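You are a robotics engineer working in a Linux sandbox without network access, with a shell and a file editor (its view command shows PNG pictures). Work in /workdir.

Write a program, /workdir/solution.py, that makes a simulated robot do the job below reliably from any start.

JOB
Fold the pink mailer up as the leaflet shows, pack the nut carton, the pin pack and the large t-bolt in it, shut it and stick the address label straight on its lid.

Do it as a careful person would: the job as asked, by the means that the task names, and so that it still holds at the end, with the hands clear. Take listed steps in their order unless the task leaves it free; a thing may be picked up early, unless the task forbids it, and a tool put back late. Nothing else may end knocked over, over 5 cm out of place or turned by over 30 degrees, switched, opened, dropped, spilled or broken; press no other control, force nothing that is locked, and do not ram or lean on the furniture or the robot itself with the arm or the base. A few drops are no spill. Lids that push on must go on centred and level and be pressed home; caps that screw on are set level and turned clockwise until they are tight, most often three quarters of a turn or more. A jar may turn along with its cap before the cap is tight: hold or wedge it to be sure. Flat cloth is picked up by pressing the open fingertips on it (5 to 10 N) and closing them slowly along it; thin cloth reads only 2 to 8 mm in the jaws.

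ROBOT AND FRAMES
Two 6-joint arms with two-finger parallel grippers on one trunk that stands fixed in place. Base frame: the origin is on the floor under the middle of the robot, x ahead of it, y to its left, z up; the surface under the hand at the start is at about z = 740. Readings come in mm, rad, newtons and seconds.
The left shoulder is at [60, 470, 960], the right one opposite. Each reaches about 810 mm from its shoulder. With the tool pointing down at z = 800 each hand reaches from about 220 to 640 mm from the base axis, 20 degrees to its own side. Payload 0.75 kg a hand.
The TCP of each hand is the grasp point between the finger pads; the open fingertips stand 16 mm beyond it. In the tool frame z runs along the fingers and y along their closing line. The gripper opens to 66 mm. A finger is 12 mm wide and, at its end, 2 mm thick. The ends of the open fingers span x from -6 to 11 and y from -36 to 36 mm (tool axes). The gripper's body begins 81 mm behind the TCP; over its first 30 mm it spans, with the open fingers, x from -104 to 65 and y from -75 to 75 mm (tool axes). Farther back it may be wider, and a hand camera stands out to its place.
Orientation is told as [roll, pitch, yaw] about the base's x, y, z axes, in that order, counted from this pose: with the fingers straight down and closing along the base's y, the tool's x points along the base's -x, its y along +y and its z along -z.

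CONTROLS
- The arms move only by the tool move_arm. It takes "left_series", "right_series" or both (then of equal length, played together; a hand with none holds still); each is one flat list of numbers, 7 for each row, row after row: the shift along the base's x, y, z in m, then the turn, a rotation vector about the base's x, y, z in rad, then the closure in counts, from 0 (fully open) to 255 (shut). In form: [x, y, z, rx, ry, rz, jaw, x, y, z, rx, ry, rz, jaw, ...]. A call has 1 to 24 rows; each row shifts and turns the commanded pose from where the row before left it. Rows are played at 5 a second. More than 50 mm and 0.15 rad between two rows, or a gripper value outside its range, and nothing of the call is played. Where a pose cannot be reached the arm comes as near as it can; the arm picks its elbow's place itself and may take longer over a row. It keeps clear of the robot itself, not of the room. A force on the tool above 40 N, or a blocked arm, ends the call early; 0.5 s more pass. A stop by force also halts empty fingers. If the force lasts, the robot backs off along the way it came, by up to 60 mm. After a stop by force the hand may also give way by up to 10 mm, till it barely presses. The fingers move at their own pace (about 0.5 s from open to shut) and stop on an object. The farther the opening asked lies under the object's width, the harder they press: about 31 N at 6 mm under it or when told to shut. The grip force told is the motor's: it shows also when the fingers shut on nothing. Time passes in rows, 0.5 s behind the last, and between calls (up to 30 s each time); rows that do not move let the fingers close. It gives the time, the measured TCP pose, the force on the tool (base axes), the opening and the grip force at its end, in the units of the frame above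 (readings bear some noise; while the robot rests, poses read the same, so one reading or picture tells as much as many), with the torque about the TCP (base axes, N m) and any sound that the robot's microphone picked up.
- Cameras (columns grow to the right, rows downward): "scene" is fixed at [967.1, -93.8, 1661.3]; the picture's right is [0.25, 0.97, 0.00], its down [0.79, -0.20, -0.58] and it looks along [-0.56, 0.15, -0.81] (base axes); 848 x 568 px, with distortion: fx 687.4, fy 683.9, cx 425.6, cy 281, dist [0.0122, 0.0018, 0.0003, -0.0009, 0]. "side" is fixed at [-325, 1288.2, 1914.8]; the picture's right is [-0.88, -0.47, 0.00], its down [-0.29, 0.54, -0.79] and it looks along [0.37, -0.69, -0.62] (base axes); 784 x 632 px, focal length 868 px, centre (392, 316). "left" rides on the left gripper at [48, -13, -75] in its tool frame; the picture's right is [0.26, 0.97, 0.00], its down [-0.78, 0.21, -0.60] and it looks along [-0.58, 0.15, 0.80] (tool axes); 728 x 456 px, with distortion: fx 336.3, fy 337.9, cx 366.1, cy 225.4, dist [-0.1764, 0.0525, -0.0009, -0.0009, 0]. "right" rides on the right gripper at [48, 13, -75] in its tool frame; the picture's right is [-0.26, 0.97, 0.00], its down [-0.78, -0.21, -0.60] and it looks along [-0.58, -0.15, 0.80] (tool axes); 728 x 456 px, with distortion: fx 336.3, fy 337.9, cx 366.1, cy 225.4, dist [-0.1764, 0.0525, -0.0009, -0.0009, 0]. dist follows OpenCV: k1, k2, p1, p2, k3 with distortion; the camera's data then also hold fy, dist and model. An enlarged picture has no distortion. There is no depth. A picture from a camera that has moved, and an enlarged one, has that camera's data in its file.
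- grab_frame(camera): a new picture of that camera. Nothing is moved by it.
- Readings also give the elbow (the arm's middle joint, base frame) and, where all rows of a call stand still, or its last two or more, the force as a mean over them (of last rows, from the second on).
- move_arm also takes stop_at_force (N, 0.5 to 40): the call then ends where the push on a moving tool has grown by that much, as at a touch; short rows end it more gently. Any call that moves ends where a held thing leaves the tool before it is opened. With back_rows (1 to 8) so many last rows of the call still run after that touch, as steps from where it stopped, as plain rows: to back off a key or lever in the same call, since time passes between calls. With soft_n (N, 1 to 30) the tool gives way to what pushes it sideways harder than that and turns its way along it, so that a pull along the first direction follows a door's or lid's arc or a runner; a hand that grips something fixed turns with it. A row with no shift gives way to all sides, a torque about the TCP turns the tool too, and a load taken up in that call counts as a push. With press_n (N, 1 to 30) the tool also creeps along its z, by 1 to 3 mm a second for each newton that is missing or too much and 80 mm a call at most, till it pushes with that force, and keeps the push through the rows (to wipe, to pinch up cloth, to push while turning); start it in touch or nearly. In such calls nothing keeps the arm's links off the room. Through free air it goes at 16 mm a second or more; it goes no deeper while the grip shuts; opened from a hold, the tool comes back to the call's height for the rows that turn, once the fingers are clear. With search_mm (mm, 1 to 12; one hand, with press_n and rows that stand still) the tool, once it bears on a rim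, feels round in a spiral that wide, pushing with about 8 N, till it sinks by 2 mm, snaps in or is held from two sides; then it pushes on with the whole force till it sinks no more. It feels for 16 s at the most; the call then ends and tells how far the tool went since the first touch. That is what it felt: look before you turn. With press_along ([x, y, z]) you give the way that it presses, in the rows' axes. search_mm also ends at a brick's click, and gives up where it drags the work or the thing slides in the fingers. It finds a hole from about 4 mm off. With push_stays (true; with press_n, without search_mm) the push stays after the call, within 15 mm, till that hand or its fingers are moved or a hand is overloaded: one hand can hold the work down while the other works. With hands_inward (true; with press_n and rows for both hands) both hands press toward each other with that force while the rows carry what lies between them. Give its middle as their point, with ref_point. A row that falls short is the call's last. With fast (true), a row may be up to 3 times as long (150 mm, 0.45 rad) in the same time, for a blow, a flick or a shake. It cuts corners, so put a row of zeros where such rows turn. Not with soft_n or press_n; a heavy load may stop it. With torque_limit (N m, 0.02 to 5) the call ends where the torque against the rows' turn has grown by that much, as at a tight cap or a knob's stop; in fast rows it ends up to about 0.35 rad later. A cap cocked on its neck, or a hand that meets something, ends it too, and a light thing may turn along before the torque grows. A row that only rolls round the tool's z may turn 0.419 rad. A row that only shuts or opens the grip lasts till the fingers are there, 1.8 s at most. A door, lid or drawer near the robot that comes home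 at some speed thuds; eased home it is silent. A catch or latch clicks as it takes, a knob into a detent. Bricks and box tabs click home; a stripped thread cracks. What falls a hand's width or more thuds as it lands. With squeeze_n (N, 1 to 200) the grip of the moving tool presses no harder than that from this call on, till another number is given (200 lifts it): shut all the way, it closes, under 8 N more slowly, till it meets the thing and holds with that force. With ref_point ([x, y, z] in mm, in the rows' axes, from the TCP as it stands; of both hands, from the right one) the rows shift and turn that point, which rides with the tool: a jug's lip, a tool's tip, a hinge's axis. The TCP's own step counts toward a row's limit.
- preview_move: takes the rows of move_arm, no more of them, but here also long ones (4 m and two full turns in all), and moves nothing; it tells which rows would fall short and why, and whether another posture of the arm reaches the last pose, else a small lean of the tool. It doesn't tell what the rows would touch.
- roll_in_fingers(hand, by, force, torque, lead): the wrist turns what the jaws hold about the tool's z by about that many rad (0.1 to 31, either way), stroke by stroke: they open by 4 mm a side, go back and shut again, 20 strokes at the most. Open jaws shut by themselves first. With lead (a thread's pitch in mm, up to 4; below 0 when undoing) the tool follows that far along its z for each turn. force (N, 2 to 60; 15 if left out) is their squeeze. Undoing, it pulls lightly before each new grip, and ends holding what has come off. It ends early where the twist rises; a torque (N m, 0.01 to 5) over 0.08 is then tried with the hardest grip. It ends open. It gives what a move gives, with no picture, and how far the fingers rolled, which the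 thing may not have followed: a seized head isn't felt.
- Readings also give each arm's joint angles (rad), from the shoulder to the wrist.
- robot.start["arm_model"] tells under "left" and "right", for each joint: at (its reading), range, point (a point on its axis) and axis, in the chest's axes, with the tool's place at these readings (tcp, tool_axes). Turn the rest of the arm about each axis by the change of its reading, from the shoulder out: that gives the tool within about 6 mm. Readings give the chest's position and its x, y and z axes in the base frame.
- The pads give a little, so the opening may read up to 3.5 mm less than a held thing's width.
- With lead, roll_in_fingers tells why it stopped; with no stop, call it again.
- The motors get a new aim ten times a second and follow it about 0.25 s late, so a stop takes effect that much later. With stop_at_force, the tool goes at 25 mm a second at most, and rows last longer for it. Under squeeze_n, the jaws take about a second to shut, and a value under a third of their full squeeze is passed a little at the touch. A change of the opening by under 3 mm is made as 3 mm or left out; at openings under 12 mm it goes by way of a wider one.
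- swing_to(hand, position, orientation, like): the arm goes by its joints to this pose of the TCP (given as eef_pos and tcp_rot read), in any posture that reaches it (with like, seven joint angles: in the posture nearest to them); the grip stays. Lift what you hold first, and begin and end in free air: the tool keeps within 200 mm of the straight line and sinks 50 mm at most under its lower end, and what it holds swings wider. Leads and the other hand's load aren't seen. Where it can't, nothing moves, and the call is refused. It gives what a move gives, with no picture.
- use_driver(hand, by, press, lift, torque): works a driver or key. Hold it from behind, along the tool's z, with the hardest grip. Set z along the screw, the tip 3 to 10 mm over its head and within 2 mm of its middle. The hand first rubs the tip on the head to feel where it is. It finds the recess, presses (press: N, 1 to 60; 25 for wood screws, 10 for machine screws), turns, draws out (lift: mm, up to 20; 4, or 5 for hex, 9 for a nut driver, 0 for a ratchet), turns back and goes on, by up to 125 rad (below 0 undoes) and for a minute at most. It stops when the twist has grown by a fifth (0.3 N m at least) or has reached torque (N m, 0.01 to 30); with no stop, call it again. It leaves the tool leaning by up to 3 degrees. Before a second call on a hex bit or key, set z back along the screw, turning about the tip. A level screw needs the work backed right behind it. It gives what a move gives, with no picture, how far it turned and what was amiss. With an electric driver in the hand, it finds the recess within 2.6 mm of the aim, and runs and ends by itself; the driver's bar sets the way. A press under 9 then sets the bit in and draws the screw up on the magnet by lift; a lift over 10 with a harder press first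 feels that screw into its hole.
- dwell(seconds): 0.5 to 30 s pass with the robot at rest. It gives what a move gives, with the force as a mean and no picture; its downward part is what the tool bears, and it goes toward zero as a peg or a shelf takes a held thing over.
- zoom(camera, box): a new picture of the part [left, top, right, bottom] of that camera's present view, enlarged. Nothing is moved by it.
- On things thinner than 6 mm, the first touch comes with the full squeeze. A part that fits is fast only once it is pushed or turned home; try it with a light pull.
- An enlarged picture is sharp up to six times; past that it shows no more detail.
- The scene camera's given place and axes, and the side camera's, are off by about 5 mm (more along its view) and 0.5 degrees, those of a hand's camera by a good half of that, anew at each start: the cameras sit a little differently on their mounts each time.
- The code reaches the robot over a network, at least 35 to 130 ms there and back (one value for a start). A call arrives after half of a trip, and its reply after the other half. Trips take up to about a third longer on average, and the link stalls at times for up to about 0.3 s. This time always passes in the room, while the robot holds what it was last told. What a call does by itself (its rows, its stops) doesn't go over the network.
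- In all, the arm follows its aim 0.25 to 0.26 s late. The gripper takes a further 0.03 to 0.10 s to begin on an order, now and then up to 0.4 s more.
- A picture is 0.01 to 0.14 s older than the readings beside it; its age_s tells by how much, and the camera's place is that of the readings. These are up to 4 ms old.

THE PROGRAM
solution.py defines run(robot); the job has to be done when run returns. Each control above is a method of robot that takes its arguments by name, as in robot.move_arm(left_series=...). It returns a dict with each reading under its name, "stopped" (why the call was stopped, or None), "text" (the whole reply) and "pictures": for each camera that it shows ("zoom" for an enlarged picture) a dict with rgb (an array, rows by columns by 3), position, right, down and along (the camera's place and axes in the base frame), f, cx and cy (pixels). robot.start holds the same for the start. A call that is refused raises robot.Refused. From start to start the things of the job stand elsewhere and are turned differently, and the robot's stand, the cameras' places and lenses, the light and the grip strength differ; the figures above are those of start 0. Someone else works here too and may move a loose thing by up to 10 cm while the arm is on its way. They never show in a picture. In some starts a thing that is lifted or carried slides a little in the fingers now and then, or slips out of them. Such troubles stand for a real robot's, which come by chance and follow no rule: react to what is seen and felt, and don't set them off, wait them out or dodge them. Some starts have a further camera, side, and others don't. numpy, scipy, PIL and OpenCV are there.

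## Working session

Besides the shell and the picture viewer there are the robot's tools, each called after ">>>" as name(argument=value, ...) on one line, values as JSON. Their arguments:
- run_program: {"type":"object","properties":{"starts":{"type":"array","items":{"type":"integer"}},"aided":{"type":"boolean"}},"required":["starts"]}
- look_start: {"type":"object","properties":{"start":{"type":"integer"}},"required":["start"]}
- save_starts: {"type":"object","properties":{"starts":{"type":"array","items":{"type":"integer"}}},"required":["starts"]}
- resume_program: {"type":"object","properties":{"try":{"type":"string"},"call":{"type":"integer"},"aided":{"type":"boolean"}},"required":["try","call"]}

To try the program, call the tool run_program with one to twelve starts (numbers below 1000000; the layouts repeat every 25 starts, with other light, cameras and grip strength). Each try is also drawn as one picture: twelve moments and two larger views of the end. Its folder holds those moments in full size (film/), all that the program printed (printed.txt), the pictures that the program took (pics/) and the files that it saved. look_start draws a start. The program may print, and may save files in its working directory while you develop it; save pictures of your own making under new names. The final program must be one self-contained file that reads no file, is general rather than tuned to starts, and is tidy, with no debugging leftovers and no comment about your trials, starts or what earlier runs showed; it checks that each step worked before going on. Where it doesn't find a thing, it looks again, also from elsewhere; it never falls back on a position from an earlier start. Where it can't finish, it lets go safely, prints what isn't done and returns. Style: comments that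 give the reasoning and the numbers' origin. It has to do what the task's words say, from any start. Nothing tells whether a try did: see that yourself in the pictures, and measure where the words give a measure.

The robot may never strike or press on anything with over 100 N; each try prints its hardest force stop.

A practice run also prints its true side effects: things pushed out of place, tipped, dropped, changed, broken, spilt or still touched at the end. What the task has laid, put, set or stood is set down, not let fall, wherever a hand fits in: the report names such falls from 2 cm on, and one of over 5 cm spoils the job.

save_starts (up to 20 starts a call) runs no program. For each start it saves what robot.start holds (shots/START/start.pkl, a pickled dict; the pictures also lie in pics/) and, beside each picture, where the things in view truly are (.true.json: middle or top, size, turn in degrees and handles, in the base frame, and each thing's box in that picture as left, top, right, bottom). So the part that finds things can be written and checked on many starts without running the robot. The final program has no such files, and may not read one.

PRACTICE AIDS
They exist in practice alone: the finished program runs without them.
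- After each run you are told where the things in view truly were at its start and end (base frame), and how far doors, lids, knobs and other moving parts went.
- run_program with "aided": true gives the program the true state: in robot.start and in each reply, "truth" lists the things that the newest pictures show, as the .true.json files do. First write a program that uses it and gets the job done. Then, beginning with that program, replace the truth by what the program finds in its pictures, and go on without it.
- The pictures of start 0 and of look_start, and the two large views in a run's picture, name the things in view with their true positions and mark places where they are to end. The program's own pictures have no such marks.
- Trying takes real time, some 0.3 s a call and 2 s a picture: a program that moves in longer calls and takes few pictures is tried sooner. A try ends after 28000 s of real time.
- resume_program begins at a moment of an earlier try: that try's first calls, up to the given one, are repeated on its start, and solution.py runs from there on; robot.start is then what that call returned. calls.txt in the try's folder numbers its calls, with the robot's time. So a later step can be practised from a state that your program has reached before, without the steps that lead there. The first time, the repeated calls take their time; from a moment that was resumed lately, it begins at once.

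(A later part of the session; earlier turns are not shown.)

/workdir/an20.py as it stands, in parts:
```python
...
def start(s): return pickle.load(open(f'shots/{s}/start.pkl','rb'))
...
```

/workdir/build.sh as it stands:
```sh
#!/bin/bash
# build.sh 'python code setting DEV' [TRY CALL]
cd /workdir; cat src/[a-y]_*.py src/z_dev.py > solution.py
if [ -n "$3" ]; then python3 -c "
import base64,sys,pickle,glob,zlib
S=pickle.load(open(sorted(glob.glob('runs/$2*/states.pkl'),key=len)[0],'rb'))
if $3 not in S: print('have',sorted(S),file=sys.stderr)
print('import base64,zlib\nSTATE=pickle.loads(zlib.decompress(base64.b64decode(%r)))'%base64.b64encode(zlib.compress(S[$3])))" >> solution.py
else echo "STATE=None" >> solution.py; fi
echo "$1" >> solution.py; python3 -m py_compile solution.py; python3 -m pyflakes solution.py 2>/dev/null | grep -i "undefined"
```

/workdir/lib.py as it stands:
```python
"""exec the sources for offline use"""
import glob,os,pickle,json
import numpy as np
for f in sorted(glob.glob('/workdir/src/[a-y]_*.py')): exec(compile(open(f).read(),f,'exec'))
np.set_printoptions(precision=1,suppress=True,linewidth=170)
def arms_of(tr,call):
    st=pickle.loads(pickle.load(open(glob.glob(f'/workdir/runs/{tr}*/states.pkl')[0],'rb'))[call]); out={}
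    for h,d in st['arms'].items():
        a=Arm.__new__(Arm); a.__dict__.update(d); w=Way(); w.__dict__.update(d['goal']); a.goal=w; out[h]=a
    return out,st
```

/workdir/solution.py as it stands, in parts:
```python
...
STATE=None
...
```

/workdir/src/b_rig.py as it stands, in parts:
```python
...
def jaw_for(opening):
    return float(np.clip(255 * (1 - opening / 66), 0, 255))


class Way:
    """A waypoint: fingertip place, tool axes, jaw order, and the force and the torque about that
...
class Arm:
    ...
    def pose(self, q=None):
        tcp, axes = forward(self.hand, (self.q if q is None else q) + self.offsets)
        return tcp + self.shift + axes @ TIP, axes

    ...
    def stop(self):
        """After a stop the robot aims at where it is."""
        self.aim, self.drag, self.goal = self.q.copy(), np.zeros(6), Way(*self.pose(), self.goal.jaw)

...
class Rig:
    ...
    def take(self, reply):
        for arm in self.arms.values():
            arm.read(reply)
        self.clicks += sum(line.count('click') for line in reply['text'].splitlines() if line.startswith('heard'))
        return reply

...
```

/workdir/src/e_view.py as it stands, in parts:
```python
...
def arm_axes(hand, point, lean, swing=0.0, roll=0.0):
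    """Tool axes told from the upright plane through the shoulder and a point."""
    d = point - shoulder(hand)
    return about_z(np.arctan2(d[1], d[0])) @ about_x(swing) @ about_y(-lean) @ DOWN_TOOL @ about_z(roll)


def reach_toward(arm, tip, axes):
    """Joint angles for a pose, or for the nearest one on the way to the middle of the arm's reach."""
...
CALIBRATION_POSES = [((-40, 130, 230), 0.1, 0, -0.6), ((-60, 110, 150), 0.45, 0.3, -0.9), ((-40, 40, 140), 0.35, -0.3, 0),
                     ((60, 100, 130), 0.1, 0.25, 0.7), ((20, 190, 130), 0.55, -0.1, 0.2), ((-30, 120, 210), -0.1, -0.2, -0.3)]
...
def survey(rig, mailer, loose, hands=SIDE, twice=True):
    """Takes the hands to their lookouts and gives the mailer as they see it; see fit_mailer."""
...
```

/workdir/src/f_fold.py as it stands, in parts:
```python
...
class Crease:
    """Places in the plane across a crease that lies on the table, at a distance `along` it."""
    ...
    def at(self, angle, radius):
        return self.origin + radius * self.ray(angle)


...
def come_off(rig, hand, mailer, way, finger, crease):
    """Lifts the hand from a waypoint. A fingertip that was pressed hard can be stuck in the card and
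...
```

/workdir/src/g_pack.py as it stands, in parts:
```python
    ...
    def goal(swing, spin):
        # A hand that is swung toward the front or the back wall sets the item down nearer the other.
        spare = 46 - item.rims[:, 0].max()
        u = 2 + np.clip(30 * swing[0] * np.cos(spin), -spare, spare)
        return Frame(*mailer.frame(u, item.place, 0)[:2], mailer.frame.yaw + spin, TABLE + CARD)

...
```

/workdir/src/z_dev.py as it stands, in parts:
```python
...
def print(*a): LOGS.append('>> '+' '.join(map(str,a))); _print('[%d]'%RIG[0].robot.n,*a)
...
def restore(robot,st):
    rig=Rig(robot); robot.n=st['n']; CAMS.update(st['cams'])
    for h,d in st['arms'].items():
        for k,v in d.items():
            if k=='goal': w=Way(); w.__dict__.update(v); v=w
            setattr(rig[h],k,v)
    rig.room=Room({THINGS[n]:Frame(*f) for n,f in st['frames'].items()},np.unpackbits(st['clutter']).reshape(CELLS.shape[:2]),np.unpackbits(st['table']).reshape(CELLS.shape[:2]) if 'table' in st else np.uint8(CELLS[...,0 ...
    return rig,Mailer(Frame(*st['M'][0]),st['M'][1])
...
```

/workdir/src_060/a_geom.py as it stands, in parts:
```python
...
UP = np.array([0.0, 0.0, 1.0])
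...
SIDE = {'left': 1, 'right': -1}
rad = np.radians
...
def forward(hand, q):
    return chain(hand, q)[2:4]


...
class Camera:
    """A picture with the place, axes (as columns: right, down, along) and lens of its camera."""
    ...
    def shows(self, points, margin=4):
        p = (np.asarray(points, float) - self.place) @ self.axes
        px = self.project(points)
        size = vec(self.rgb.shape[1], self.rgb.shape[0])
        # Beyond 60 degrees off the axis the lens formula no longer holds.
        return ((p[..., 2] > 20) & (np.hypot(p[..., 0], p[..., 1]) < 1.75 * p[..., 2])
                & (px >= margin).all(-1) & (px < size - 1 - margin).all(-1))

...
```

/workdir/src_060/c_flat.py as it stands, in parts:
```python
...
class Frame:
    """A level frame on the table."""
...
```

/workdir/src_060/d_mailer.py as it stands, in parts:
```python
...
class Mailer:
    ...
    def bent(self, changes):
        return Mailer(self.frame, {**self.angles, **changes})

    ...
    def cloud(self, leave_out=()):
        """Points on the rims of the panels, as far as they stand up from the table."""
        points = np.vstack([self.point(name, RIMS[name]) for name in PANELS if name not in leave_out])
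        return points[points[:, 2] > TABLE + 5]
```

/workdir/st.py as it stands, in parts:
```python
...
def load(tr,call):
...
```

```bash
cd /workdir; cat runs/060_start17/log.txt | sed -n 10,45p | cut -c1-200; sed -n '160,172p' runs/060_start17/calls.txt | cut -c1-160; diff <(cat src_060/f_fold.py) src/f_fold.py | head -60; grep -n "def overlap" -B2 -A14 src/d_see.py
```

```text
  47 located label [ 427.9 -355.6  740. ] 330 ([427.0, -358.0, 815.0], -29.0, 0)
   table [ 212.5 -720. ] [757.5 452.5]
  54   91s seen (354.6 -163.2 -0.6) true (354 -163 0) t0 sh [0.96, 0.89]
  PLACE [350. -90.] -28 edge 212.5 cpu 62
     plan mailer l ([-25.0, 120.0, 0.35, 0.0, 3.93], 0.2) ([5.0, -115.0, 0.15, -0.9, 5.5], 0.2)
  73  141s seen (350.5 -130.7 -12.5) true (350 -131 -12) t0 sh [0.97, 0.93]
     plan mailer l ([5.0, 115.0, 0.35, 0.0, 0.0], 0.1) ([5.0, -115.0, 0.15, -0.9, 5.5], 0.2)
  92  180s seen (347.7 -89.8 -25.0) true (346 -90 -25) t0 sh [0.97, 0.98]
     plan mailer l ([5.0, 115.0, 0.35, 0.0, 3.93], 0.1) ([5.0, -115.0, 0.15, -0.45, 4.71], 0.2)
 111  216s seen (347.7 -90.3 -27.4) true (347 -91 -27) t0 sh [0.96, 0.97]
 111 == lift the left inner 1
     plan left inner l ([0.0, 0.4, -1.0], 1.9)
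       felt 2.1
       felt 2.1
 131  259s seen (355.2 -90.3 -26.6) true (354 -91 -26) t0 li=15/15 sh [0.96, 0.98]
 131 == lift the right inner 1
     plan right inner r ([0.0, 0.1, -1.0], 0.1)
       felt 0.7
       felt 0.2
 152  300s seen (356.6 -90.0 -26.5) true (355 -90 -26) t0 ri=19/19 sh [0.97, 0.97]
 152 == lift the front 1
     plan front r ([-40.0, 0.1, 1.0], 0.1)
       felt -0.6
       felt 0.1
>> Giving up: the mailer does not look as it should. Not done: fold the front, lift the left back ear, fold the left back ear, lift the right back ear, fold the right back ear, raise the back, fold th
160 316.0 s move_arm
161 317.1 s move_arm
162 318.3 s move_arm
163 319.8 s move_arm
164 322.1 s move_arm
165 327.7 s move_arm
166 329.2 s move_arm
167 331.1 s move_arm
168 332.5 s move_arm
169 337.3 s move_arm
170 338.7 s move_arm
171 338.9 s zoom
172 339.2 s zoom
142a143,159
> def come_off(rig, hand, mailer, way, finger, crease):
>     """Lifts the hand from a waypoint. A fingertip that was pressed hard can be stuck in the card and
>     take it along. It is then set down again and prised out by rocking it from side to side."""
>     point = way.tip + finger * way.axes[:, 1] * opening_at(way.jaw) / 2
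>     lifted = Mailer(Frame(*mailer.frame.origin[:2], mailer.frame.yaw, TABLE + 65), mailer.angles)
>     for rock in (0.25, 0.35, 0.45, None):
>         rig.move({hand: backed_off(way, 70)})
>         sight = rig.real and Sight(rig.look(hand), point)
>         if not sight or sight.overlap(mailer) > sight.overlap(lifted):
>             return
>         rig.check(rock, 'the mailer sticks to a finger')
>         spins = [turn(by * rock * crease.out) for by in (0, 1, -1, 0)]
>         rig.move({hand: backed_off(way, 15)}, step=15)
>         rig.move({hand: [Way(point + (3 + 6 * rock) * UP + spin @ (way.tip - point), spin @ way.axes) for spin in spins]},
>                  step=8, free=False)
> 
> 
146c163
<     press = min(1.8 * squeeze, 19.5) * -UP
---
>     press = min(1.8 * squeeze, 18) * -UP
202c219
<     rig.move({hand: backed_off(release[-1], 60)})
---
>     come_off(rig, hand, mailer, release[-2], -swing[1], crease)
66-        return mask
67-
68:    def overlap(self, mailer):
69-        """4 square millimetres of pink under the model weigh as much as 1 mm of edge."""
70-        mask = self.silhouette(mailer)
71-        return cv2.mean(self.pink, mask)[0] * cv2.countNonZero(mask) / self.scale ** 2
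72-
73-    def share(self, mailer):
74-        """Of what the model covers and the robot does not hide: 1 if all is pink, -1 if nothing is."""
75-        under = self.pink[self.silhouette(mailer) > 0]
76-        return under.sum() / (np.abs(under).sum() + 2000 * self.scale ** 2 / 4 * 0.1)
77-
78-    def edges(self, mailer, blur):
79-        """For each piece of edge that is in sight: its length, how sharp an edge lies there (0 to 1), and
80-        its place and direction in the picture."""
81-        if blur not in self.slopes:
82-            c = colours(self.camera.rgb, max(blur * self.scale, 0.7)) * np.float32((1, 1.5, 0.7))
--
155-    sights = [Sight(camera, vec(350, 0, TABLE)) for camera in cameras]
156-
157:    def overlap(m):
158-        return sum(sight.overlap(m) for sight in sights)
159-
160-    guesses = [Mailer(Frame(330, y, yaw)) for y in (-180, 0, 180) for yaw in (-1.2, -0.6, 0, 0.6, 1.2)]
161-    blank = max((moved(m, climb(lambda x: overlap(moved(m, x)), 3, 30, 3)) for m in guesses), key=overlap)
162-    return blank.frame, max(sight.share(blank) for sight in sights)
```

```bash
cd /workdir; cat > x_stuck.txt <<'E'
def _stuck(robot):
    rig,M=restore(robot,STATE); robot.n=168; rig.take(robot.start); arm=rig['right']; arm.goal.jaw=jaw_for(arm.opening); arm.stop()
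    tip,axes=arm.pose(); way=Way(tip-72*UP,axes,arm.goal.jaw); DEV['now']='front'
    try: come_off(rig,'right',M,way,-1,Crease(M,'front',-40))
    except Trouble as t: print('trouble',t)
    M=survey(rig,M.bent({'front':10}),{'front':(-9,40)})
DEV.update(run=_stuck,snap=('come_off',),cams=('scene','hand'),mm=220,keep=True,echo=True)
E
./build.sh "$(cat x_stuck.txt)" 060_start17 152
```

```text
(no output)
```

>>> resume_program(try="060_start17", call=168, aided=true)

```text
start 17: the program ran to its end; ended at 347 s after 19 calls; force stops 0; side effects: none; picture: runs/061_start17/film.png
truly, at the start (base frame, mm): pink mailer middle [354.0, -163.0, 741.0], turned -90.0 degrees; nut carton middle [392.0, 186.0, 760.0], turned -155.0 degrees; pink mailer inside top [358.0, -163.0, 742.0], turned -90.0 degrees; pin pack middle [454.0, 220.0, 761.0], turned -155.0 degrees; large t-bolt middle [329.0, 156.0, 760.0], turned -155.0 degrees; address label middle [427.0, -358.0, 815.0], turned -119.0 degrees; pink mailer front wall middle [272.0, -162.0, 741.0], turned to 0.0 degrees (shut 90.0, open 0.0); sample board middle [392.0, 186.0, 749.0], turned -155.0 degrees; pink mailer left inner wall middle [355.0, 15.0, 741.0], turned to 0.0 degrees (shut 90.0, open 0.0); pink mailer left front ear middle [274.0, -55.0, 741.0], turned to -0.0 degrees (shut 90.0, open 0.0); pink mailer left outer wall middle [355.0, -48.0, 741.0], turned to -0.0 degrees (shut 90.0, open 0.0); pink mailer left wall top middle [355.0, -16.0, 741.0], turned to 0.0 degrees (shut 90.0, open 0.0); pink mailer back wall middle [437.0, -163.0, 741.0], turned to -0.0 degrees (shut 90.0, open 0.0); pink mailer right front ear middle [272.0, -269.0, 741.0], turned to -0.0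 degrees (shut 90.0, open 0.0); pink mailer right outer wall middle [353.0, -278.0, 741.0], turned to -0.0 degrees (shut 90.0, open 0.0); pink mailer left back ear middle [436.0, -56.0, 741.0], turned to 0.0 degrees (shut 90.0, open 0.0)
truly, at the end (base frame, mm): pink mailer middle [355.0, -92.0, 741.0], turned -122.0 degrees; nut carton middle [392.0, 186.0, 760.0], turned -155.0 degrees; pink mailer inside top [359.0, -94.0, 742.0], turned -122.0 degrees; pin pack middle [454.0, 220.0, 761.0], turned -155.0 degrees; large t-bolt middle [329.0, 156.0, 760.0], turned -155.0 degrees; address label middle [427.0, -358.0, 815.0], turned -119.0 degrees; sample board middle [392.0, 186.0, 749.0], turned -155.0 degrees; pink mailer right inner wall middle [262.0, -240.0, 750.0], turned to 19.1 degrees (shut 90.0, open 0.0); label feeder middle [464.0, -379.0, 777.0], turned -119.0 degrees; pink mailer left front ear middle [344.0, 41.0, 747.0], turned to 1.3 degrees (shut 90.0, open 0.0); pink mailer right back ear middle [367.0, -225.0, 741.0], turned to 0.5 degrees (shut 90.0, open 0.0); pink mailer right wall top middle [278.0, -216.0, 741.0], turned to 0.2 degrees (shut 90.0, open 0.0); pink mailer right lid wing middle [443.0, -264.0, 742.0], turned to 0.9 degrees (shut 90.0, open 0.0); pink mailer right outer wall middle [294.0, -189.0, 741.0], turned to -0.0 degrees (shut 90.0, open 0.0); pink mailer left inner wall middle [449.0, 57.0, 749.0], turned to 15.7 degrees (shut 90.0, open 0.0); pink mailer left wall top middle [433.0, 32.0, 741.0], turned to -0.9 degrees (shut 90.0, open 0.0)
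truly, parts that move: pink mailer front wall turns from 90 (shut) to 0 (open) degrees: 0 at the start, -0.2 to 33 on the way, 12.5 at the end; pink mailer left inner wall turns from 90 (shut) to 0 (open) degrees: 0 at the start, 0 to 41.8 on the way, 15.7 at the end; pink mailer left front ear turns from 90 (shut) to 0 (open) degrees: -0 at the start, -0 to 1.3 on the way, 1.3 at the end; pink mailer left outer wall turns from 90 (shut) to 0 (open) degrees: -0 at the start, -0.1 to 0.5 on the way, 0.5 at the end; pink mailer left wall top turns from 90 (shut) to 0 (open) degrees: 0 at the start, -0.9 to 4.6 on the way, -0.9 at the end; pink mailer back wall turns from 90 (shut) to 0 (open) degrees: -0 at the start, -1.6 to -0 on the way, -0 at the end; pink mailer right front ear turns from 90 (shut) to 0 (open) degrees: -0 at the start, -0 to 1 on the way, 1 at the end; pink mailer right outer wall turns from 90 (shut) to 0 (open) degrees: -0 at the start, -0.1 to 0.4 on the way, -0 at the end
 171     come_off 1632 true (360 -89 -26) t10 front=12 back=-1 li=15 r dP [0.7 1.2 3.7] F [ 0.  2. -1.] op 65.0
 175     come_off 1638 true (362 -88 -26) t12 front=12 back=-1 li=15 r dP [2.6 2.2 8.3] F [2. 2. 2.] op 65.0
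 178     come_off 1639 true (355 -92 -32) t0 front=12 li=15 r dP [2.8 0.6 5.2] F [-6. -8.  2.] op 65.0
 181     come_off 1632 true (355 -92 -32) t0 front=12 li=15 r dP [2.4 2.2 2.8] F [-2. -1. -4.] op 65.0
 187  347s seen (356.6 -91.8 -32.2) true (355 -92 -32) t0 front=13/? sh [0.98, 0.96]
end: call 187 t 347 cpu 1 retries [] last front
```

```bash
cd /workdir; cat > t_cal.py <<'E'
from st import *
rig,M=load('059_start9',649)
for x,y,yaw in ((248,-100,0),(426,102,.3),(426,-208,-.3),(330,0,.5),(260,100,-.4),(300,-208,.4)):
    blank=Frame(x,y,yaw); out=[]
    for hand,s in SIDE.items():
        for (u,v,z),lean,swing,roll in CALIBRATION_POSES:
            tip=blank(u,v*s,z); tip[0]=max(tip[0],260)
            try: q=reach_toward(rig[hand],tip,arm_axes(hand,tip,lean,swing*s,roll*s)); out.append(int(np.linalg.norm(rig[hand].pose(q)[0]-tip)))
            except Trouble: out.append('X')
    print(x,y,yaw,out)
E
python t_cal.py; cat t_ld.py | head -30; timeout 300 python t_ld.py 2>&1 | tail
```

```text
248 -100 0 [0, 0, 0, 0, 0, 0, 0, 0, 0, 0, 0, 0]
426 102 0.3 [0, 0, 0, 0, 5, 0, 22, 0, 0, 93, 0, 83]
426 -208 -0.3 [107, 0, 95, 193, 0, 176, 0, 0, 0, 0, 6, 0]
330 0 0.5 [0, 0, 0, 0, 7, 0, 0, 0, 0, 0, 0, 0]
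260 100 -0.4 [0, 0, 0, 0, 5, 0, 0, 0, 0, 0, 0, 0]
300 -208 0.4 [65, 0, 60, 49, 0, 116, 0, 0, 0, 0, 6, 0]
from st import *
import lib,sys
np.set_printoptions(precision=2)
for tr,call,k in (('060_start19',520,2),('060_start22',None,1)):
    S=pickle.load(open(f'/workdir/runs/{tr}/states.pkl','rb')); call=call or max(S); rig,M=load(tr,call); item=ITEMS[k]
    class R(Rehearsal):
        def move(s,paths,*a,**kw):
            s.paths=paths; Rehearsal.move(s,paths,*a,**kw)
    r=R(rig,M.frame,HOPELESS); r.room=rig.room.without(item,BOARD); carry(r,M,item,rig.room.frames[item]); print(tr,'after put',r['left'].q)
    look_down(r,'left',M.frame(0,item.place/2,0),270,M.cloud())
    q=None
    for w in r.paths['left']:
        q=r['left'].joints_for(w.tip,w.axes,q); print(w.tip.round(),q)
[378.  -2. 930.] [ 1.03  0.68  0.95 -0.16  1.36 -0.62]
[375.   2. 935.] [ 1.02  0.67  0.94 -0.14  1.39 -0.51]
[371.   6. 941.] [ 1.01  0.67  0.93 -0.12  1.43 -0.4 ]
[367.  10. 946.] [ 1.01  0.66  0.92 -0.1   1.46 -0.29]
[363.  13. 952.] [ 1.    0.65  0.9  -0.08  1.5  -0.18]
[359.  17. 958.] [ 0.99  0.65  0.89 -0.06  1.53 -0.07]
[362.   8. 946.] [ 1.    0.69  0.85 -0.06  1.53 -0.06]
[363.  -1. 933.] [ 1.01  0.74  0.81 -0.06  1.52 -0.05]
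[365.  -9. 921.] [ 1.01  0.78  0.77 -0.06  1.52 -0.05]
[366. -17. 908.] [ 1.02  0.83  0.74 -0.06  1.51 -0.04]
```

```bash
cd /workdir; sed -n 30,252p src/g_pack.py
```

```text
def carry(rig, mailer, item, lies):
    """The hand may be tilted across the item to take it, as the item then lines up with the pads. In the
    box the hand leans away from the nearer side wall."""
    def grip(frame, swing, tilt, opening):
        axes = axes_across(frame.way(0, np.cos(tilt), -np.sin(tilt)), *swing)
        height = 3 + 5.5 * abs(axes[2, 0]) + abs(np.sin(tilt)) * (item.waist + opening) / 2
        return Way(frame(item.balance, 0, height), axes, jaw_for(item.waist + opening))

    def goal(swing, spin):
        # A hand that is swung toward the front or the back wall sets the item down nearer the other.
        spare = 46 - item.rims[:, 0].max()
        u = 2 + np.clip(30 * swing[0] * np.cos(spin), -spare, spare)
        return Frame(*mailer.frame(u, item.place, 0)[:2], mailer.frame.yaw + spin, TABLE + CARD)

    def ways(option, lies):
        swing, tilt, spin, lean = option
        return grip(lies, swing, tilt, 22), grip(goal(swing, spin), swing, lean * np.cos(spin), 6)

    def stroke(option):
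        take, put = ways(option, lies)
        return [backed_off(take, 45), take, backed_off(take, 65), backed_off(put, 80), backed_off(put, 40), put]

    def check_grip():
        rig.check(9 < arm.opening < item.waist + 4, f'the {item.name} is not in the fingers')

    card = mailer.cloud()
    options = [(2 * cost + 5 * abs(tilt) + 3 * more, (swing, tilt, spin, more - item.place / 350))
               for cost, swing in swings(0.45, 0.15) for tilt in (0, -0.22, 0.22) for spin in (0, np.pi) for more in (0, 0.12)]
    hand, plan = best_hand(rig, SIDE, options, stroke, card, item.name)
    arm = rig[hand]
    go_home(rig, other_hand(hand), card)
    travel(rig, hand, plan.poses[0].q, plan.poses[0].way.jaw, card)
    lies = seen_again(rig, hand, item, lies)
    take, put = ways(plan.option, lies)
    rig.move({hand: backed_off(take, 20)}, step=15, squeeze_n=item.squeeze)
    rig.settle([hand], 1.2, 2)
    rig.move({hand: [take] + [Way(jaw=SHUT)] * 8}, step=8, free=False)
    check_grip()
    arm.load = (lies(item.rims) - take.tip) @ take.axes
    rig.move({hand: [Way(take.tip + by * UP) for by in (10, 65)]}, step=14)
    check_grip()
    travel(rig, hand, plan.poses[3].q, card=card)
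    rig.settle([hand], 1.5, 2)
    check_grip()
    rig.move({hand: Way(put.tip + 8 * UP)}, step=14)
    rig.settle([hand], 1.5, 1)
    rig.move({hand: Way(put.tip - 0.5 * UP)}, step=3, free=False)
    check_grip()
    rig.move({hand: [Way(jaw=put.jaw)] * 5}, free=False)
    arm.load = NO_LOAD
    rig.move({hand: backed_off(put, 80)}, step=14)
    return goal(plan.option[0], plan.option[2])


class LidPinch(Pinch):
    """Holds the upright lid from the side, across the crease of a wing."""
    force = 6

    def __init__(self, mailer, side):
        super().__init__(mailer, 'lid', [(u, 58 * SIDE[side]) for u in (172, 160)], 36, [side + ' wing', 'back'])
        self.outward = mailer.frame.way(0, SIDE[side], 0)

    def options(self, hand):
        return [(0.15 * i + (abs(lean) - 1.1) ** 2, (spot, (lean, flip))) for i, spot in enumerate(self.spots)
                for lean in (-1.5, -1.3, -1.1, -0.9, 0.9, 1.1, 1.3, 1.5) for flip in (1, -1)]

    def stroke(self, hand, option):
        way = super().stroke(hand, option)[-1]
        return [Way(way.tip + by * self.outward, way.axes, way.jaw) for by in (85, 55, 25, 0)]

    def release(self, rig, hand):
        let_go(rig, hand, self.opening, 85 * self.outward)


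def wall_pinch(mailer, side):
    """A hold on a finished side wall."""
    s = SIDE[side]
    return Pinch(mailer, side + ' outer', [(u, s * (85.5 + 32)) for u in (-25, -10, -35)], 26,
                 [side + part for part in (' top', ' inner', ' front ear', ' back ear')], mailer.frame(-10, 55 * s, 0))


def fold_on_lid(rig, hand, mailer, name, places, radius, hold, end, seconds):
    """Folds the flap or a wing of the upright lid. Both fingers start behind it; the front one takes
    it round, and the back one stays behind the lid to squeeze against."""
    _, point, out, _ = PANELS[name]
    axes = mailer.placing('lid')[0]
    outward, inward, start = axes @ vec(*out, 0), axes[:, 2], min(mailer.angles[name], 0)

    def ways(option):
        place, swing, flip = option
        origin = mailer.point('lid', flat(place))
        tool = tool_axes(-turn(swing * inward) @ outward, flip * inward)

        def way(angle, clear=0.0):
            ray, back = (outward * np.cos(rad(a)) + inward * np.sin(rad(a)) for a in (angle, angle - 90))
            # Pushed too near its crease, the panel would not yield before the lid does.
            tip = origin + (radius + np.interp(angle, (20, 60), (3, 0))) * ray + (np.interp(angle, (60, 120), (2.5, CARD / 2)) + clear) * back
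            opening = max((tip - origin) @ inward, 0) + np.interp(angle, (90, 130, 175), (20, 4, CARD / 2))
            return Way(tip - inward * opening / 2, tool, jaw_for(opening))

        near, left = way(start, 10), way(0.5 * end, 12)
        enter = [Way(near.tip + 45 * outward, tool, near.jaw), near]
        leave = [way(a, 2) for a in np.linspace(end, 0.6 * end, 4)] + [left, Way(left.tip + 40 * outward, tool, left.jaw)]
        return enter, [way(a) for a in np.linspace(start, end, 13)], leave

    def stroke(option):
        enter, fold, leave = ways(option)
        return [enter[0], *fold[::3], leave[-1]]

    options = [(0.15 * i + swing ** 2, (place, swing, flip)) for i, place in enumerate(places)
               for swing in np.arange(-0.8, 0.81, 0.2) for flip in (1, -1)]
    enter, fold, leave = ways(with_holder(rig, [hand], mailer, name, options, stroke, hold, (0, 90), ['lid'])[1])
    rig.move({hand: enter[1]}, step=15, squeeze_n=15)
    rig.settle([hand], 2, 1)
    rig.move({hand: fold + [Way()] * int(2 + 5 * seconds)}, step=12, free=False)
    rig.move({hand: leave}, step=16, free=False)
    hold.release(rig, other_hand(hand))


def on_lid(mailer, angle, reach, v):
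    """A point on the outside of the lid. A push on the lid leans the back wall in by a degree."""
    return mailer.bent({'back': 91, 'lid': angle}).point('lid', (111.5 + reach, v, 0))


def lid_options():
    return [(abs(v) / 40 + 2 * cost, (v, swing)) for v in (-15, 0, 15) for cost, swing in swings(0.6)]


def lower_lid(rig, mailer):
    """Pushes the lid down so far that it stays half shut, with its wings in the box."""
    def ways(option):
        v, swing = option
        axes = axes_across(mailer.frame.way(1, 0, 0), *swing)
        # Sliding down the lid, the fingers also press the box on the table, which keeps it in place.
        return [finger_way(on_lid(mailer, a, np.interp(a, (0, 45), (90, 68)), v) + mailer.frame.way(3, 0, 0), axes, 0, 0)
                for a in np.linspace(mailer.angles['lid'] - 8, 74, 10)]

    def stroke(option):
        way = ways(option)
        return [backed_off(way[0], 50), *way[::3], backed_off(way[-1], 80)]

    hand, plan = best_hand(rig, SIDE, lid_options(), stroke, (), 'lid')
    way = ways(plan.option)
    go_home(rig, other_hand(hand), mailer.cloud())
    travel(rig, hand, plan.poses[0].q, SHUT, mailer.cloud())
    rig.move({hand: way[0]}, step=15)
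    rig.move({hand: way[1:] + [Way()] * 20}, step=10, free=False)
    rig.move({hand: backed_off(way[-1], 80)}, step=15)
    # The box cannot be slid from here on, so there has to be room for shutting it, too.
    if not rig.real:
        shut_lid(rig, mailer.bent({'lid': 42}))


class Backstop:
    """Shut fingertips behind the back wall, which keep the box from sliding away."""
    touched = ['back', 'lid']

    def __init__(self, mailer):
        self.mailer = mailer

    def options(self, hand):
        return [(abs(v) / 100 + (lean - 0.6) ** 2 + (back - 0.3) ** 2, (v, lean, back, roll)) for v in (0, 15)
                for lean in (0.4, 0.7, 1.0) for back in (-0.1, 0.1, 0.3) for roll in np.arange(4) * np.pi / 2]

    def stroke(self, hand, option):
        v, lean, back, roll = option
        s, frame = SIDE[hand], self.mailer.frame
        body = frame.way(np.sin(back), s * np.cos(back) * np.sin(lean), np.cos(back) * np.cos(lean))
        axes = tool_axes(-body, frame.way(1, 0, 0)) @ about_z(roll)
        way = Way(frame(68, s * v, 49), axes, SHUT)
        # It is the flank of the fingers that meets the wall's upper edge.
        way.tip -= frame.way(hand_gap(way, frame([(53.5, s * (v + by), 58) for by in range(0, 70, 3)])), 0, 0)
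        return [Way(way.tip + frame.way(*by), axes, SHUT) for by in ((15, 0, 45), (12, 0, 0), (0, 0, 0))]

    def take(self, rig, hand, way):
        rig.move({hand: Way(way.tip + self.mailer.frame.way(7, 0, 0))}, step=15)
        rig.settle([hand], 1.5, 1)
        rig.move({hand: way}, step=4, rest=1)

    def release(self, rig, hand):
        rig.move({hand: [Way(rig[hand].goal.tip + self.mailer.frame.way(15, 0, up)) for up in (0, 45)]}, step=15)


def shut_lid(rig, mailer):
    """The back finger lowers the lid while the front one bends the flap in till it is past the front wall."""
    lid = mailer.angles['lid']

    def ways(option):
        v, (sideways, flip) = option

        def pressing(angle, reach, tilt, opening, push):
            closing = mailer.frame.way(np.cos(rad(tilt)), 0, np.sin(rad(tilt)))
            return finger_way(on_lid(mailer, angle, reach, v), axes_across(closing, sideways, flip), flip, opening,
                              push=-push * UP)

        def tucking(angle, bend, reach, radius, inward, down):
            bent = mailer.bent({'back': 91, 'lid': angle, 'flap': bend})
            return pair_way(on_lid(mailer, angle, reach, v), bent.point('flap', (215.5 + radius, v, 0)), sideways, flip,
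                            push=inward * bent.placing('flap')[0][:, 2] - down * UP)

        high = min(lid + 2, 50)
        tuck = [tucking(*at) for at in ((lid, 48, 80, 35, 0, 0), (high, 85, 76, 38, 1.5, 0), (high, 105, 73, 38, 2.7, 0),
                                        (high + 4, 124, 70, 37, 3, 0.5), (60, 123, 70, 35, 3, 2), (68, 116, 69, 30, 2.5, 3),
                                        (74, 108, 70, 25, 2, 3))]
        press = [pressing(*at) for at in ((75, 72, 15, 52, 2), (80, 79, 8, 66, 2), (85, 86, 3, 66, 1), (89, 90, 2, 66, 1),
                                          (89, 90, 2, 66, 8))]
        # A lid stays as low as 70 degrees only with its flap in the box. It then only needs pressing home.
        return [pressing(lid - 4, 90, 3, 66, 0)] if lid > 70 else tuck, press[2 * (lid > 70):]

    def stroke(option):
        tuck, press = ways(option)
        return [backed_off(tuck[0], 45), *tuck[::3], press[-1], backed_off(press[-1], 40)]

    hold = Backstop(mailer)
    hand, option = with_holder(rig, SIDE, mailer, 'lid', lid_options(), stroke, hold, (lid, 90), list(PANELS)[1:])
    tuck, press = ways(option)
    rig.move({hand: backed_off(tuck[0], 8)}, step=15, squeeze_n=8)
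    rig.settle([hand], 1.5, 2)
    rig.move({hand: tuck}, step=10, free=False)
    rig.move({hand: press}, step=8, free=False)
    rig.wait(5)
    rig.move({hand: backed_off(press[-2], 40)}, step=8)
    hold.release(rig, other_hand(hand))
```

```bash
cd /workdir; grep -n "def reach_toward" -A10 src_060/e_view.py; cat src/c_flat.py | sed -n 25,121p; cat > t_cal.py <<'E'
from st import *
rig,M=load('059_start9',649)
S=pickle.load(open('/workdir/shots/9/start.pkl','rb'))
for st_ in range(25):
    T={t['name']:t for t in (lambda j:j if isinstance(j,list) else j['things'])(json.load(open(glob.glob(f'/workdir/shots/{st_}/pics/*scene.true.json')[0])))}
    m=T['pink mailer']; blank=Frame(*m['centre'][:2],rad(m['yaw']+90)); out=[]; worst=0
    pts=Mailer(blank).cloud()
    for hand,s in SIDE.items():
        a0=Arm(hand,S); c0=Camera(S['pictures'][hand]); seat=a0.tcp_axes.T@(c0.place-a0.tcp); ax=a0.tcp_axes.T@c0.axes
        for (u,v,z),lean,swing,roll in CALIBRATION_POSES:
            tip=blank(u,v*s,z); tip[0]=max(tip[0],260)
            q=reach_toward(rig[hand],tip,arm_axes(hand,tip,lean,swing*s,roll*s)); tcp,A=forward(hand,q); c=c0.at(tcp+A@seat,A@ax)
            d=int(np.linalg.norm(rig[hand].pose(q)[0]-tip)); worst=max(worst,d); out.append('%d(%d)'%(100*c.shows(pts).mean(),d))
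    if worst>30: print(st_,blank.origin[:2],*out)
E
python t_cal.py
```

```text
12:def reach_toward(arm, tip, axes):
13-    """Joint angles for a pose, or for the nearest one on the way to the middle of the arm's reach."""
14-    middle = shoulder(arm.hand) + vec(270, -170 * SIDE[arm.hand], 30)
15-    for share in np.arange(0, 1.01, 0.04):
16-        q = arm.joints_for(tip + share * (middle - tip), axes)
17-        if q is not None and q[2] > 0.55 and q[4] > 0.3 and (q > JOINT_MIN + 0.1).all() and (q < JOINT_MAX - 0.1).all():
18-            return q
19-    raise Trouble(f'the {arm.hand} hand does not get near {np.round(tip)}')
20-
21-
22-def set_lookouts(rig, frame):
    return np.vstack([points, points * mirror]), np.vstack([normals, normals * mirror])


OUTLINE, OUTWARD = edge_points(CUT_EDGES)


class Frame:
    """A level frame on the table."""

    def __init__(self, x, y, yaw, z=TABLE):
        self.origin, self.yaw, self.axes = vec(x, y, z), yaw, about_z(yaw)

    def __call__(self, *point):
        return self.origin + np.asarray(point[0] if len(point) == 1 else point, float) @ self.axes.T

    def way(self, *direction):
        return np.asarray(direction[0] if len(direction) == 1 else direction, float) @ self.axes.T

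    def local(self, point):
        return (np.asarray(point, float) - self.origin) @ self.axes


def pinkness(rgb):
    f = cv2.GaussianBlur(rgb.astype(np.float32), (0, 0), 0.8)
    r, g, b = f[..., 0], f[..., 1], f[..., 2]
    return 3 * (b - g + 0.25 * (r - g)) / (r + g + b + 40), f.mean(2)


def find_edges(camera, pink, light, points, outward, reach):
    px = camera.project(points)
    t = camera.project(points + np.cross(UP, outward)) - px
    n = np.column_stack([-t[:, 1], t[:, 0]]) / np.linalg.norm(t, axis=1)[:, None]
    n *= np.sign(((camera.project(points + outward) - px) * n).sum(1))[:, None]
    s = np.arange(-reach - 3, reach + 3.01, 0.5)
    lines = px[:, None] + s[None, :, None] * n[:, None]
    a, l = sample(pink, lines), sample(light, lines)
    drop = a[:, 4:-8] - a[:, 8:-4]
    hidden = np.minimum(l[:, :-12], l[:, 12:]) < 0.45 * np.maximum(l[:, :-12], l[:, 12:])
    drop = np.where(np.isnan(drop) | hidden | ~(a[:, :-12] > 0.02) | ~(a[:, 12:] < 0.02), 0, drop)
    i, k = drop.argmax(1).clip(1, drop.shape[1] - 2), np.arange(len(px))
    y0, y1, y2 = drop[k, i - 1], drop[k, i], drop[k, i + 1]
    off = s[6:-6][i] + 0.5 * np.clip(0.5 * (y0 - y2) / np.minimum(y0 - 2 * y1 + y2, -1e-9), -1, 1)
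    found = y1 > 0.08
    return points[found], (px + off[:, None] * n)[found], n[found]


def camera_from_blank(camera, blank):
    pink, light = pinkness(camera.rgb)
    points, outward = blank(OUTLINE + CARD * UP), blank.way(OUTWARD)
    sight, model = Sight(camera, blank.origin), Mailer(blank)
    plain = sight.camera

    def overlap(x):
        sight.camera = plain.nudged(np.r_[0, 0, 0, x])
        return sight.overlap(model) - 1e5 * x @ x

    x = np.r_[0, 0, 0, climb(overlap, 3, 0.04, 0.004)]
    for reach in (20, 12, 6, 4, 3):
        view = camera.nudged(x)
        seen = view.shows(points)
        if seen.sum() < 40:
            return None
        p, px, n = find_edges(view, pink, light, points[seen], outward[seen], reach)
        if len(p) < 40:
            return None
        fit = least_squares(lambda x: np.r_[((camera.nudged(x).project(p) - px) * n).sum(1), x[:3] / 20, x[3:] / 0.08],
                            x, loss='cauchy', f_scale=max(reach / 6, 0.5), x_scale=[1] * 3 + [0.004] * 3)
        x = fit.x
    hits = (np.abs(fit.fun[:-6]) < 1).sum()
    if hits < 100:
        return None
    spread = np.linalg.inv(fit.jac.T @ fit.jac) * 0.3 ** 2 + np.diag([0.3 ** 2] * 3 + [0.001 ** 2] * 3)
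    return camera.nudged(x), np.linalg.cholesky(np.linalg.inv(spread)).T


ERROR_SPREAD = np.r_[rad([2, 0.5, 0.5, 5, 2, 4]), 8, 8, 3, 3, 3, 4, rad([0.4] * 3)]


def fit_arms(rig, views, blank):
    """views: (hand, state, camera as read, camera found, weights)"""
    def apply(x):
        for i, arm in enumerate(rig.arms.values()):
            arm.offsets, arm.shift, arm.mount = np.split(x[15 * i:15 * i + 15] * ERROR_SPREAD, [6, 9])
        return Frame(blank.origin[0] + 20 * x[30], blank.origin[1] + 20 * x[31], blank.yaw + 0.1 * x[32])

    def misfit(x):
        moved, out = apply(x), []
        spin = moved.axes @ blank.axes.T
        for hand, state, told, found, weights in views:
            camera = rig[hand].true_camera(told, state)
            out.append(weights @ np.r_[camera.place - moved(blank.local(found.place)),
                                       turn_of(camera.axes @ (spin @ found.axes).T)])
        return np.r_[np.ravel(out), x]

    fit = least_squares(misfit, np.zeros(33), loss='soft_l1', f_scale=2)
    return apply(fit.x), np.linalg.norm(fit.fun[:-33].reshape(-1, 6), axis=1)
/workdir/t_cal.py:13: RuntimeWarning: Mean of empty slice.
  d=int(np.linalg.norm(rig[hand].pose(q)[0]-tip)); worst=max(worst,d); out.append('%d(%d)'%(100*c.shows(pts).mean(),d))
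numpy/_core/_methods.py:144: RuntimeWarning: invalid value encountered in scalar divide
  ret = ret.dtype.type(ret / rcount)
Traceback (most recent call last):
  File "/workdir/t_cal.py", line 13, in <module>
    d=int(np.linalg.norm(rig[hand].pose(q)[0]-tip)); worst=max(worst,d); out.append('%d(%d)'%(100*c.shows(pts).mean(),d))
                                                                                    ~~~~~~~~^~~~~~~~~~~~~~~~~~~~~~~~~~~~
ValueError: cannot convert float NaN to integer
```

```bash
cd /workdir; sed -i 's/pts=Mailer(blank).cloud()/pts=blank(OUTLINE)/' t_cal.py; python t_cal.py
```

```text
1 [ 387. -165.] 72(53) 60(0) 77(34) 100(120) 65(0) 100(112) 82(0) 67(0) 65(0) 77(0) 69(5) 100(0)
8 [ 359. -187.] 95(46) 78(0) 64(57) 99(47) 89(0) 100(109) 53(0) 41(0) 66(0) 56(0) 35(0) 74(0)
11 [ 344. -124.] 72(0) 62(0) 71(0) 94(60) 68(0) 100(36) 89(0) 66(0) 61(0) 80(0) 75(0) 100(0)
13 [ 262. -201.] 83(14) 63(0) 74(18) 99(69) 79(0) 100(77) 64(0) 52(0) 60(0) 76(0) 57(0) 87(0)
14 [ 426. -172.] 84(69) 66(0) 79(53) 100(137) 76(0) 100(129) 70(0) 59(0) 69(0) 65(0) 56(0) 100(0)
16 [337. -76.] 67(0) 54(0) 69(0) 77(42) 58(0) 100(10) 86(0) 71(0) 48(0) 88(0) 82(0) 100(0)
17 [ 354. -163.] 89(13) 66(0) 72(17) 96(62) 80(0) 100(69) 70(0) 59(0) 69(0) 65(0) 55(5) 100(0)
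18 [ 300. -208.] 90(45) 66(0) 77(38) 100(104) 79(0) 100(109) 71(0) 56(0) 70(0) 67(0) 57(0) 100(0)
19 [ 316. -175.] 89(0) 71(0) 68(18) 94(47) 82(0) 100(72) 70(0) 59(0) 69(0) 65(0) 54(5) 100(0)
21 [ 356. -166.] 88(13) 66(0) 75(17) 100(79) 79(0) 100(83) 71(0) 60(0) 69(0) 65(0) 56(5) 100(0)
22 [351. -74.] 53(0) 41(0) 70(0) 85(94) 45(0) 82(57) 85(0) 75(0) 43(0) 79(0) 79(6) 96(0)
23 [338. 102.] 88(0) 71(0) 54(0) 87(0) 79(5) 100(0) 72(0) 60(0) 69(0) 84(43) 60(0) 100(22)
24 [ 325. -203.] 70(59) 59(0) 77(37) 100(149) 61(0) 100(138) 77(0) 65(0) 54(0) 81(0) 75(0) 100(0)
```

```bash
cd /workdir; rm -rf src_062; cp -r src src_062; ./build.sh "DEV.update(snap=('stick_label',),cams=('hand',),mm=100,keep=True)"; df -h /workdir | tail -1; free -m | head -2
```

```text
/dev/vda        252G  7.4G   74G  10% /
               total        used        free      shared  buff/cache   available
Mem:            3984         365        3514          13         338        3619
```

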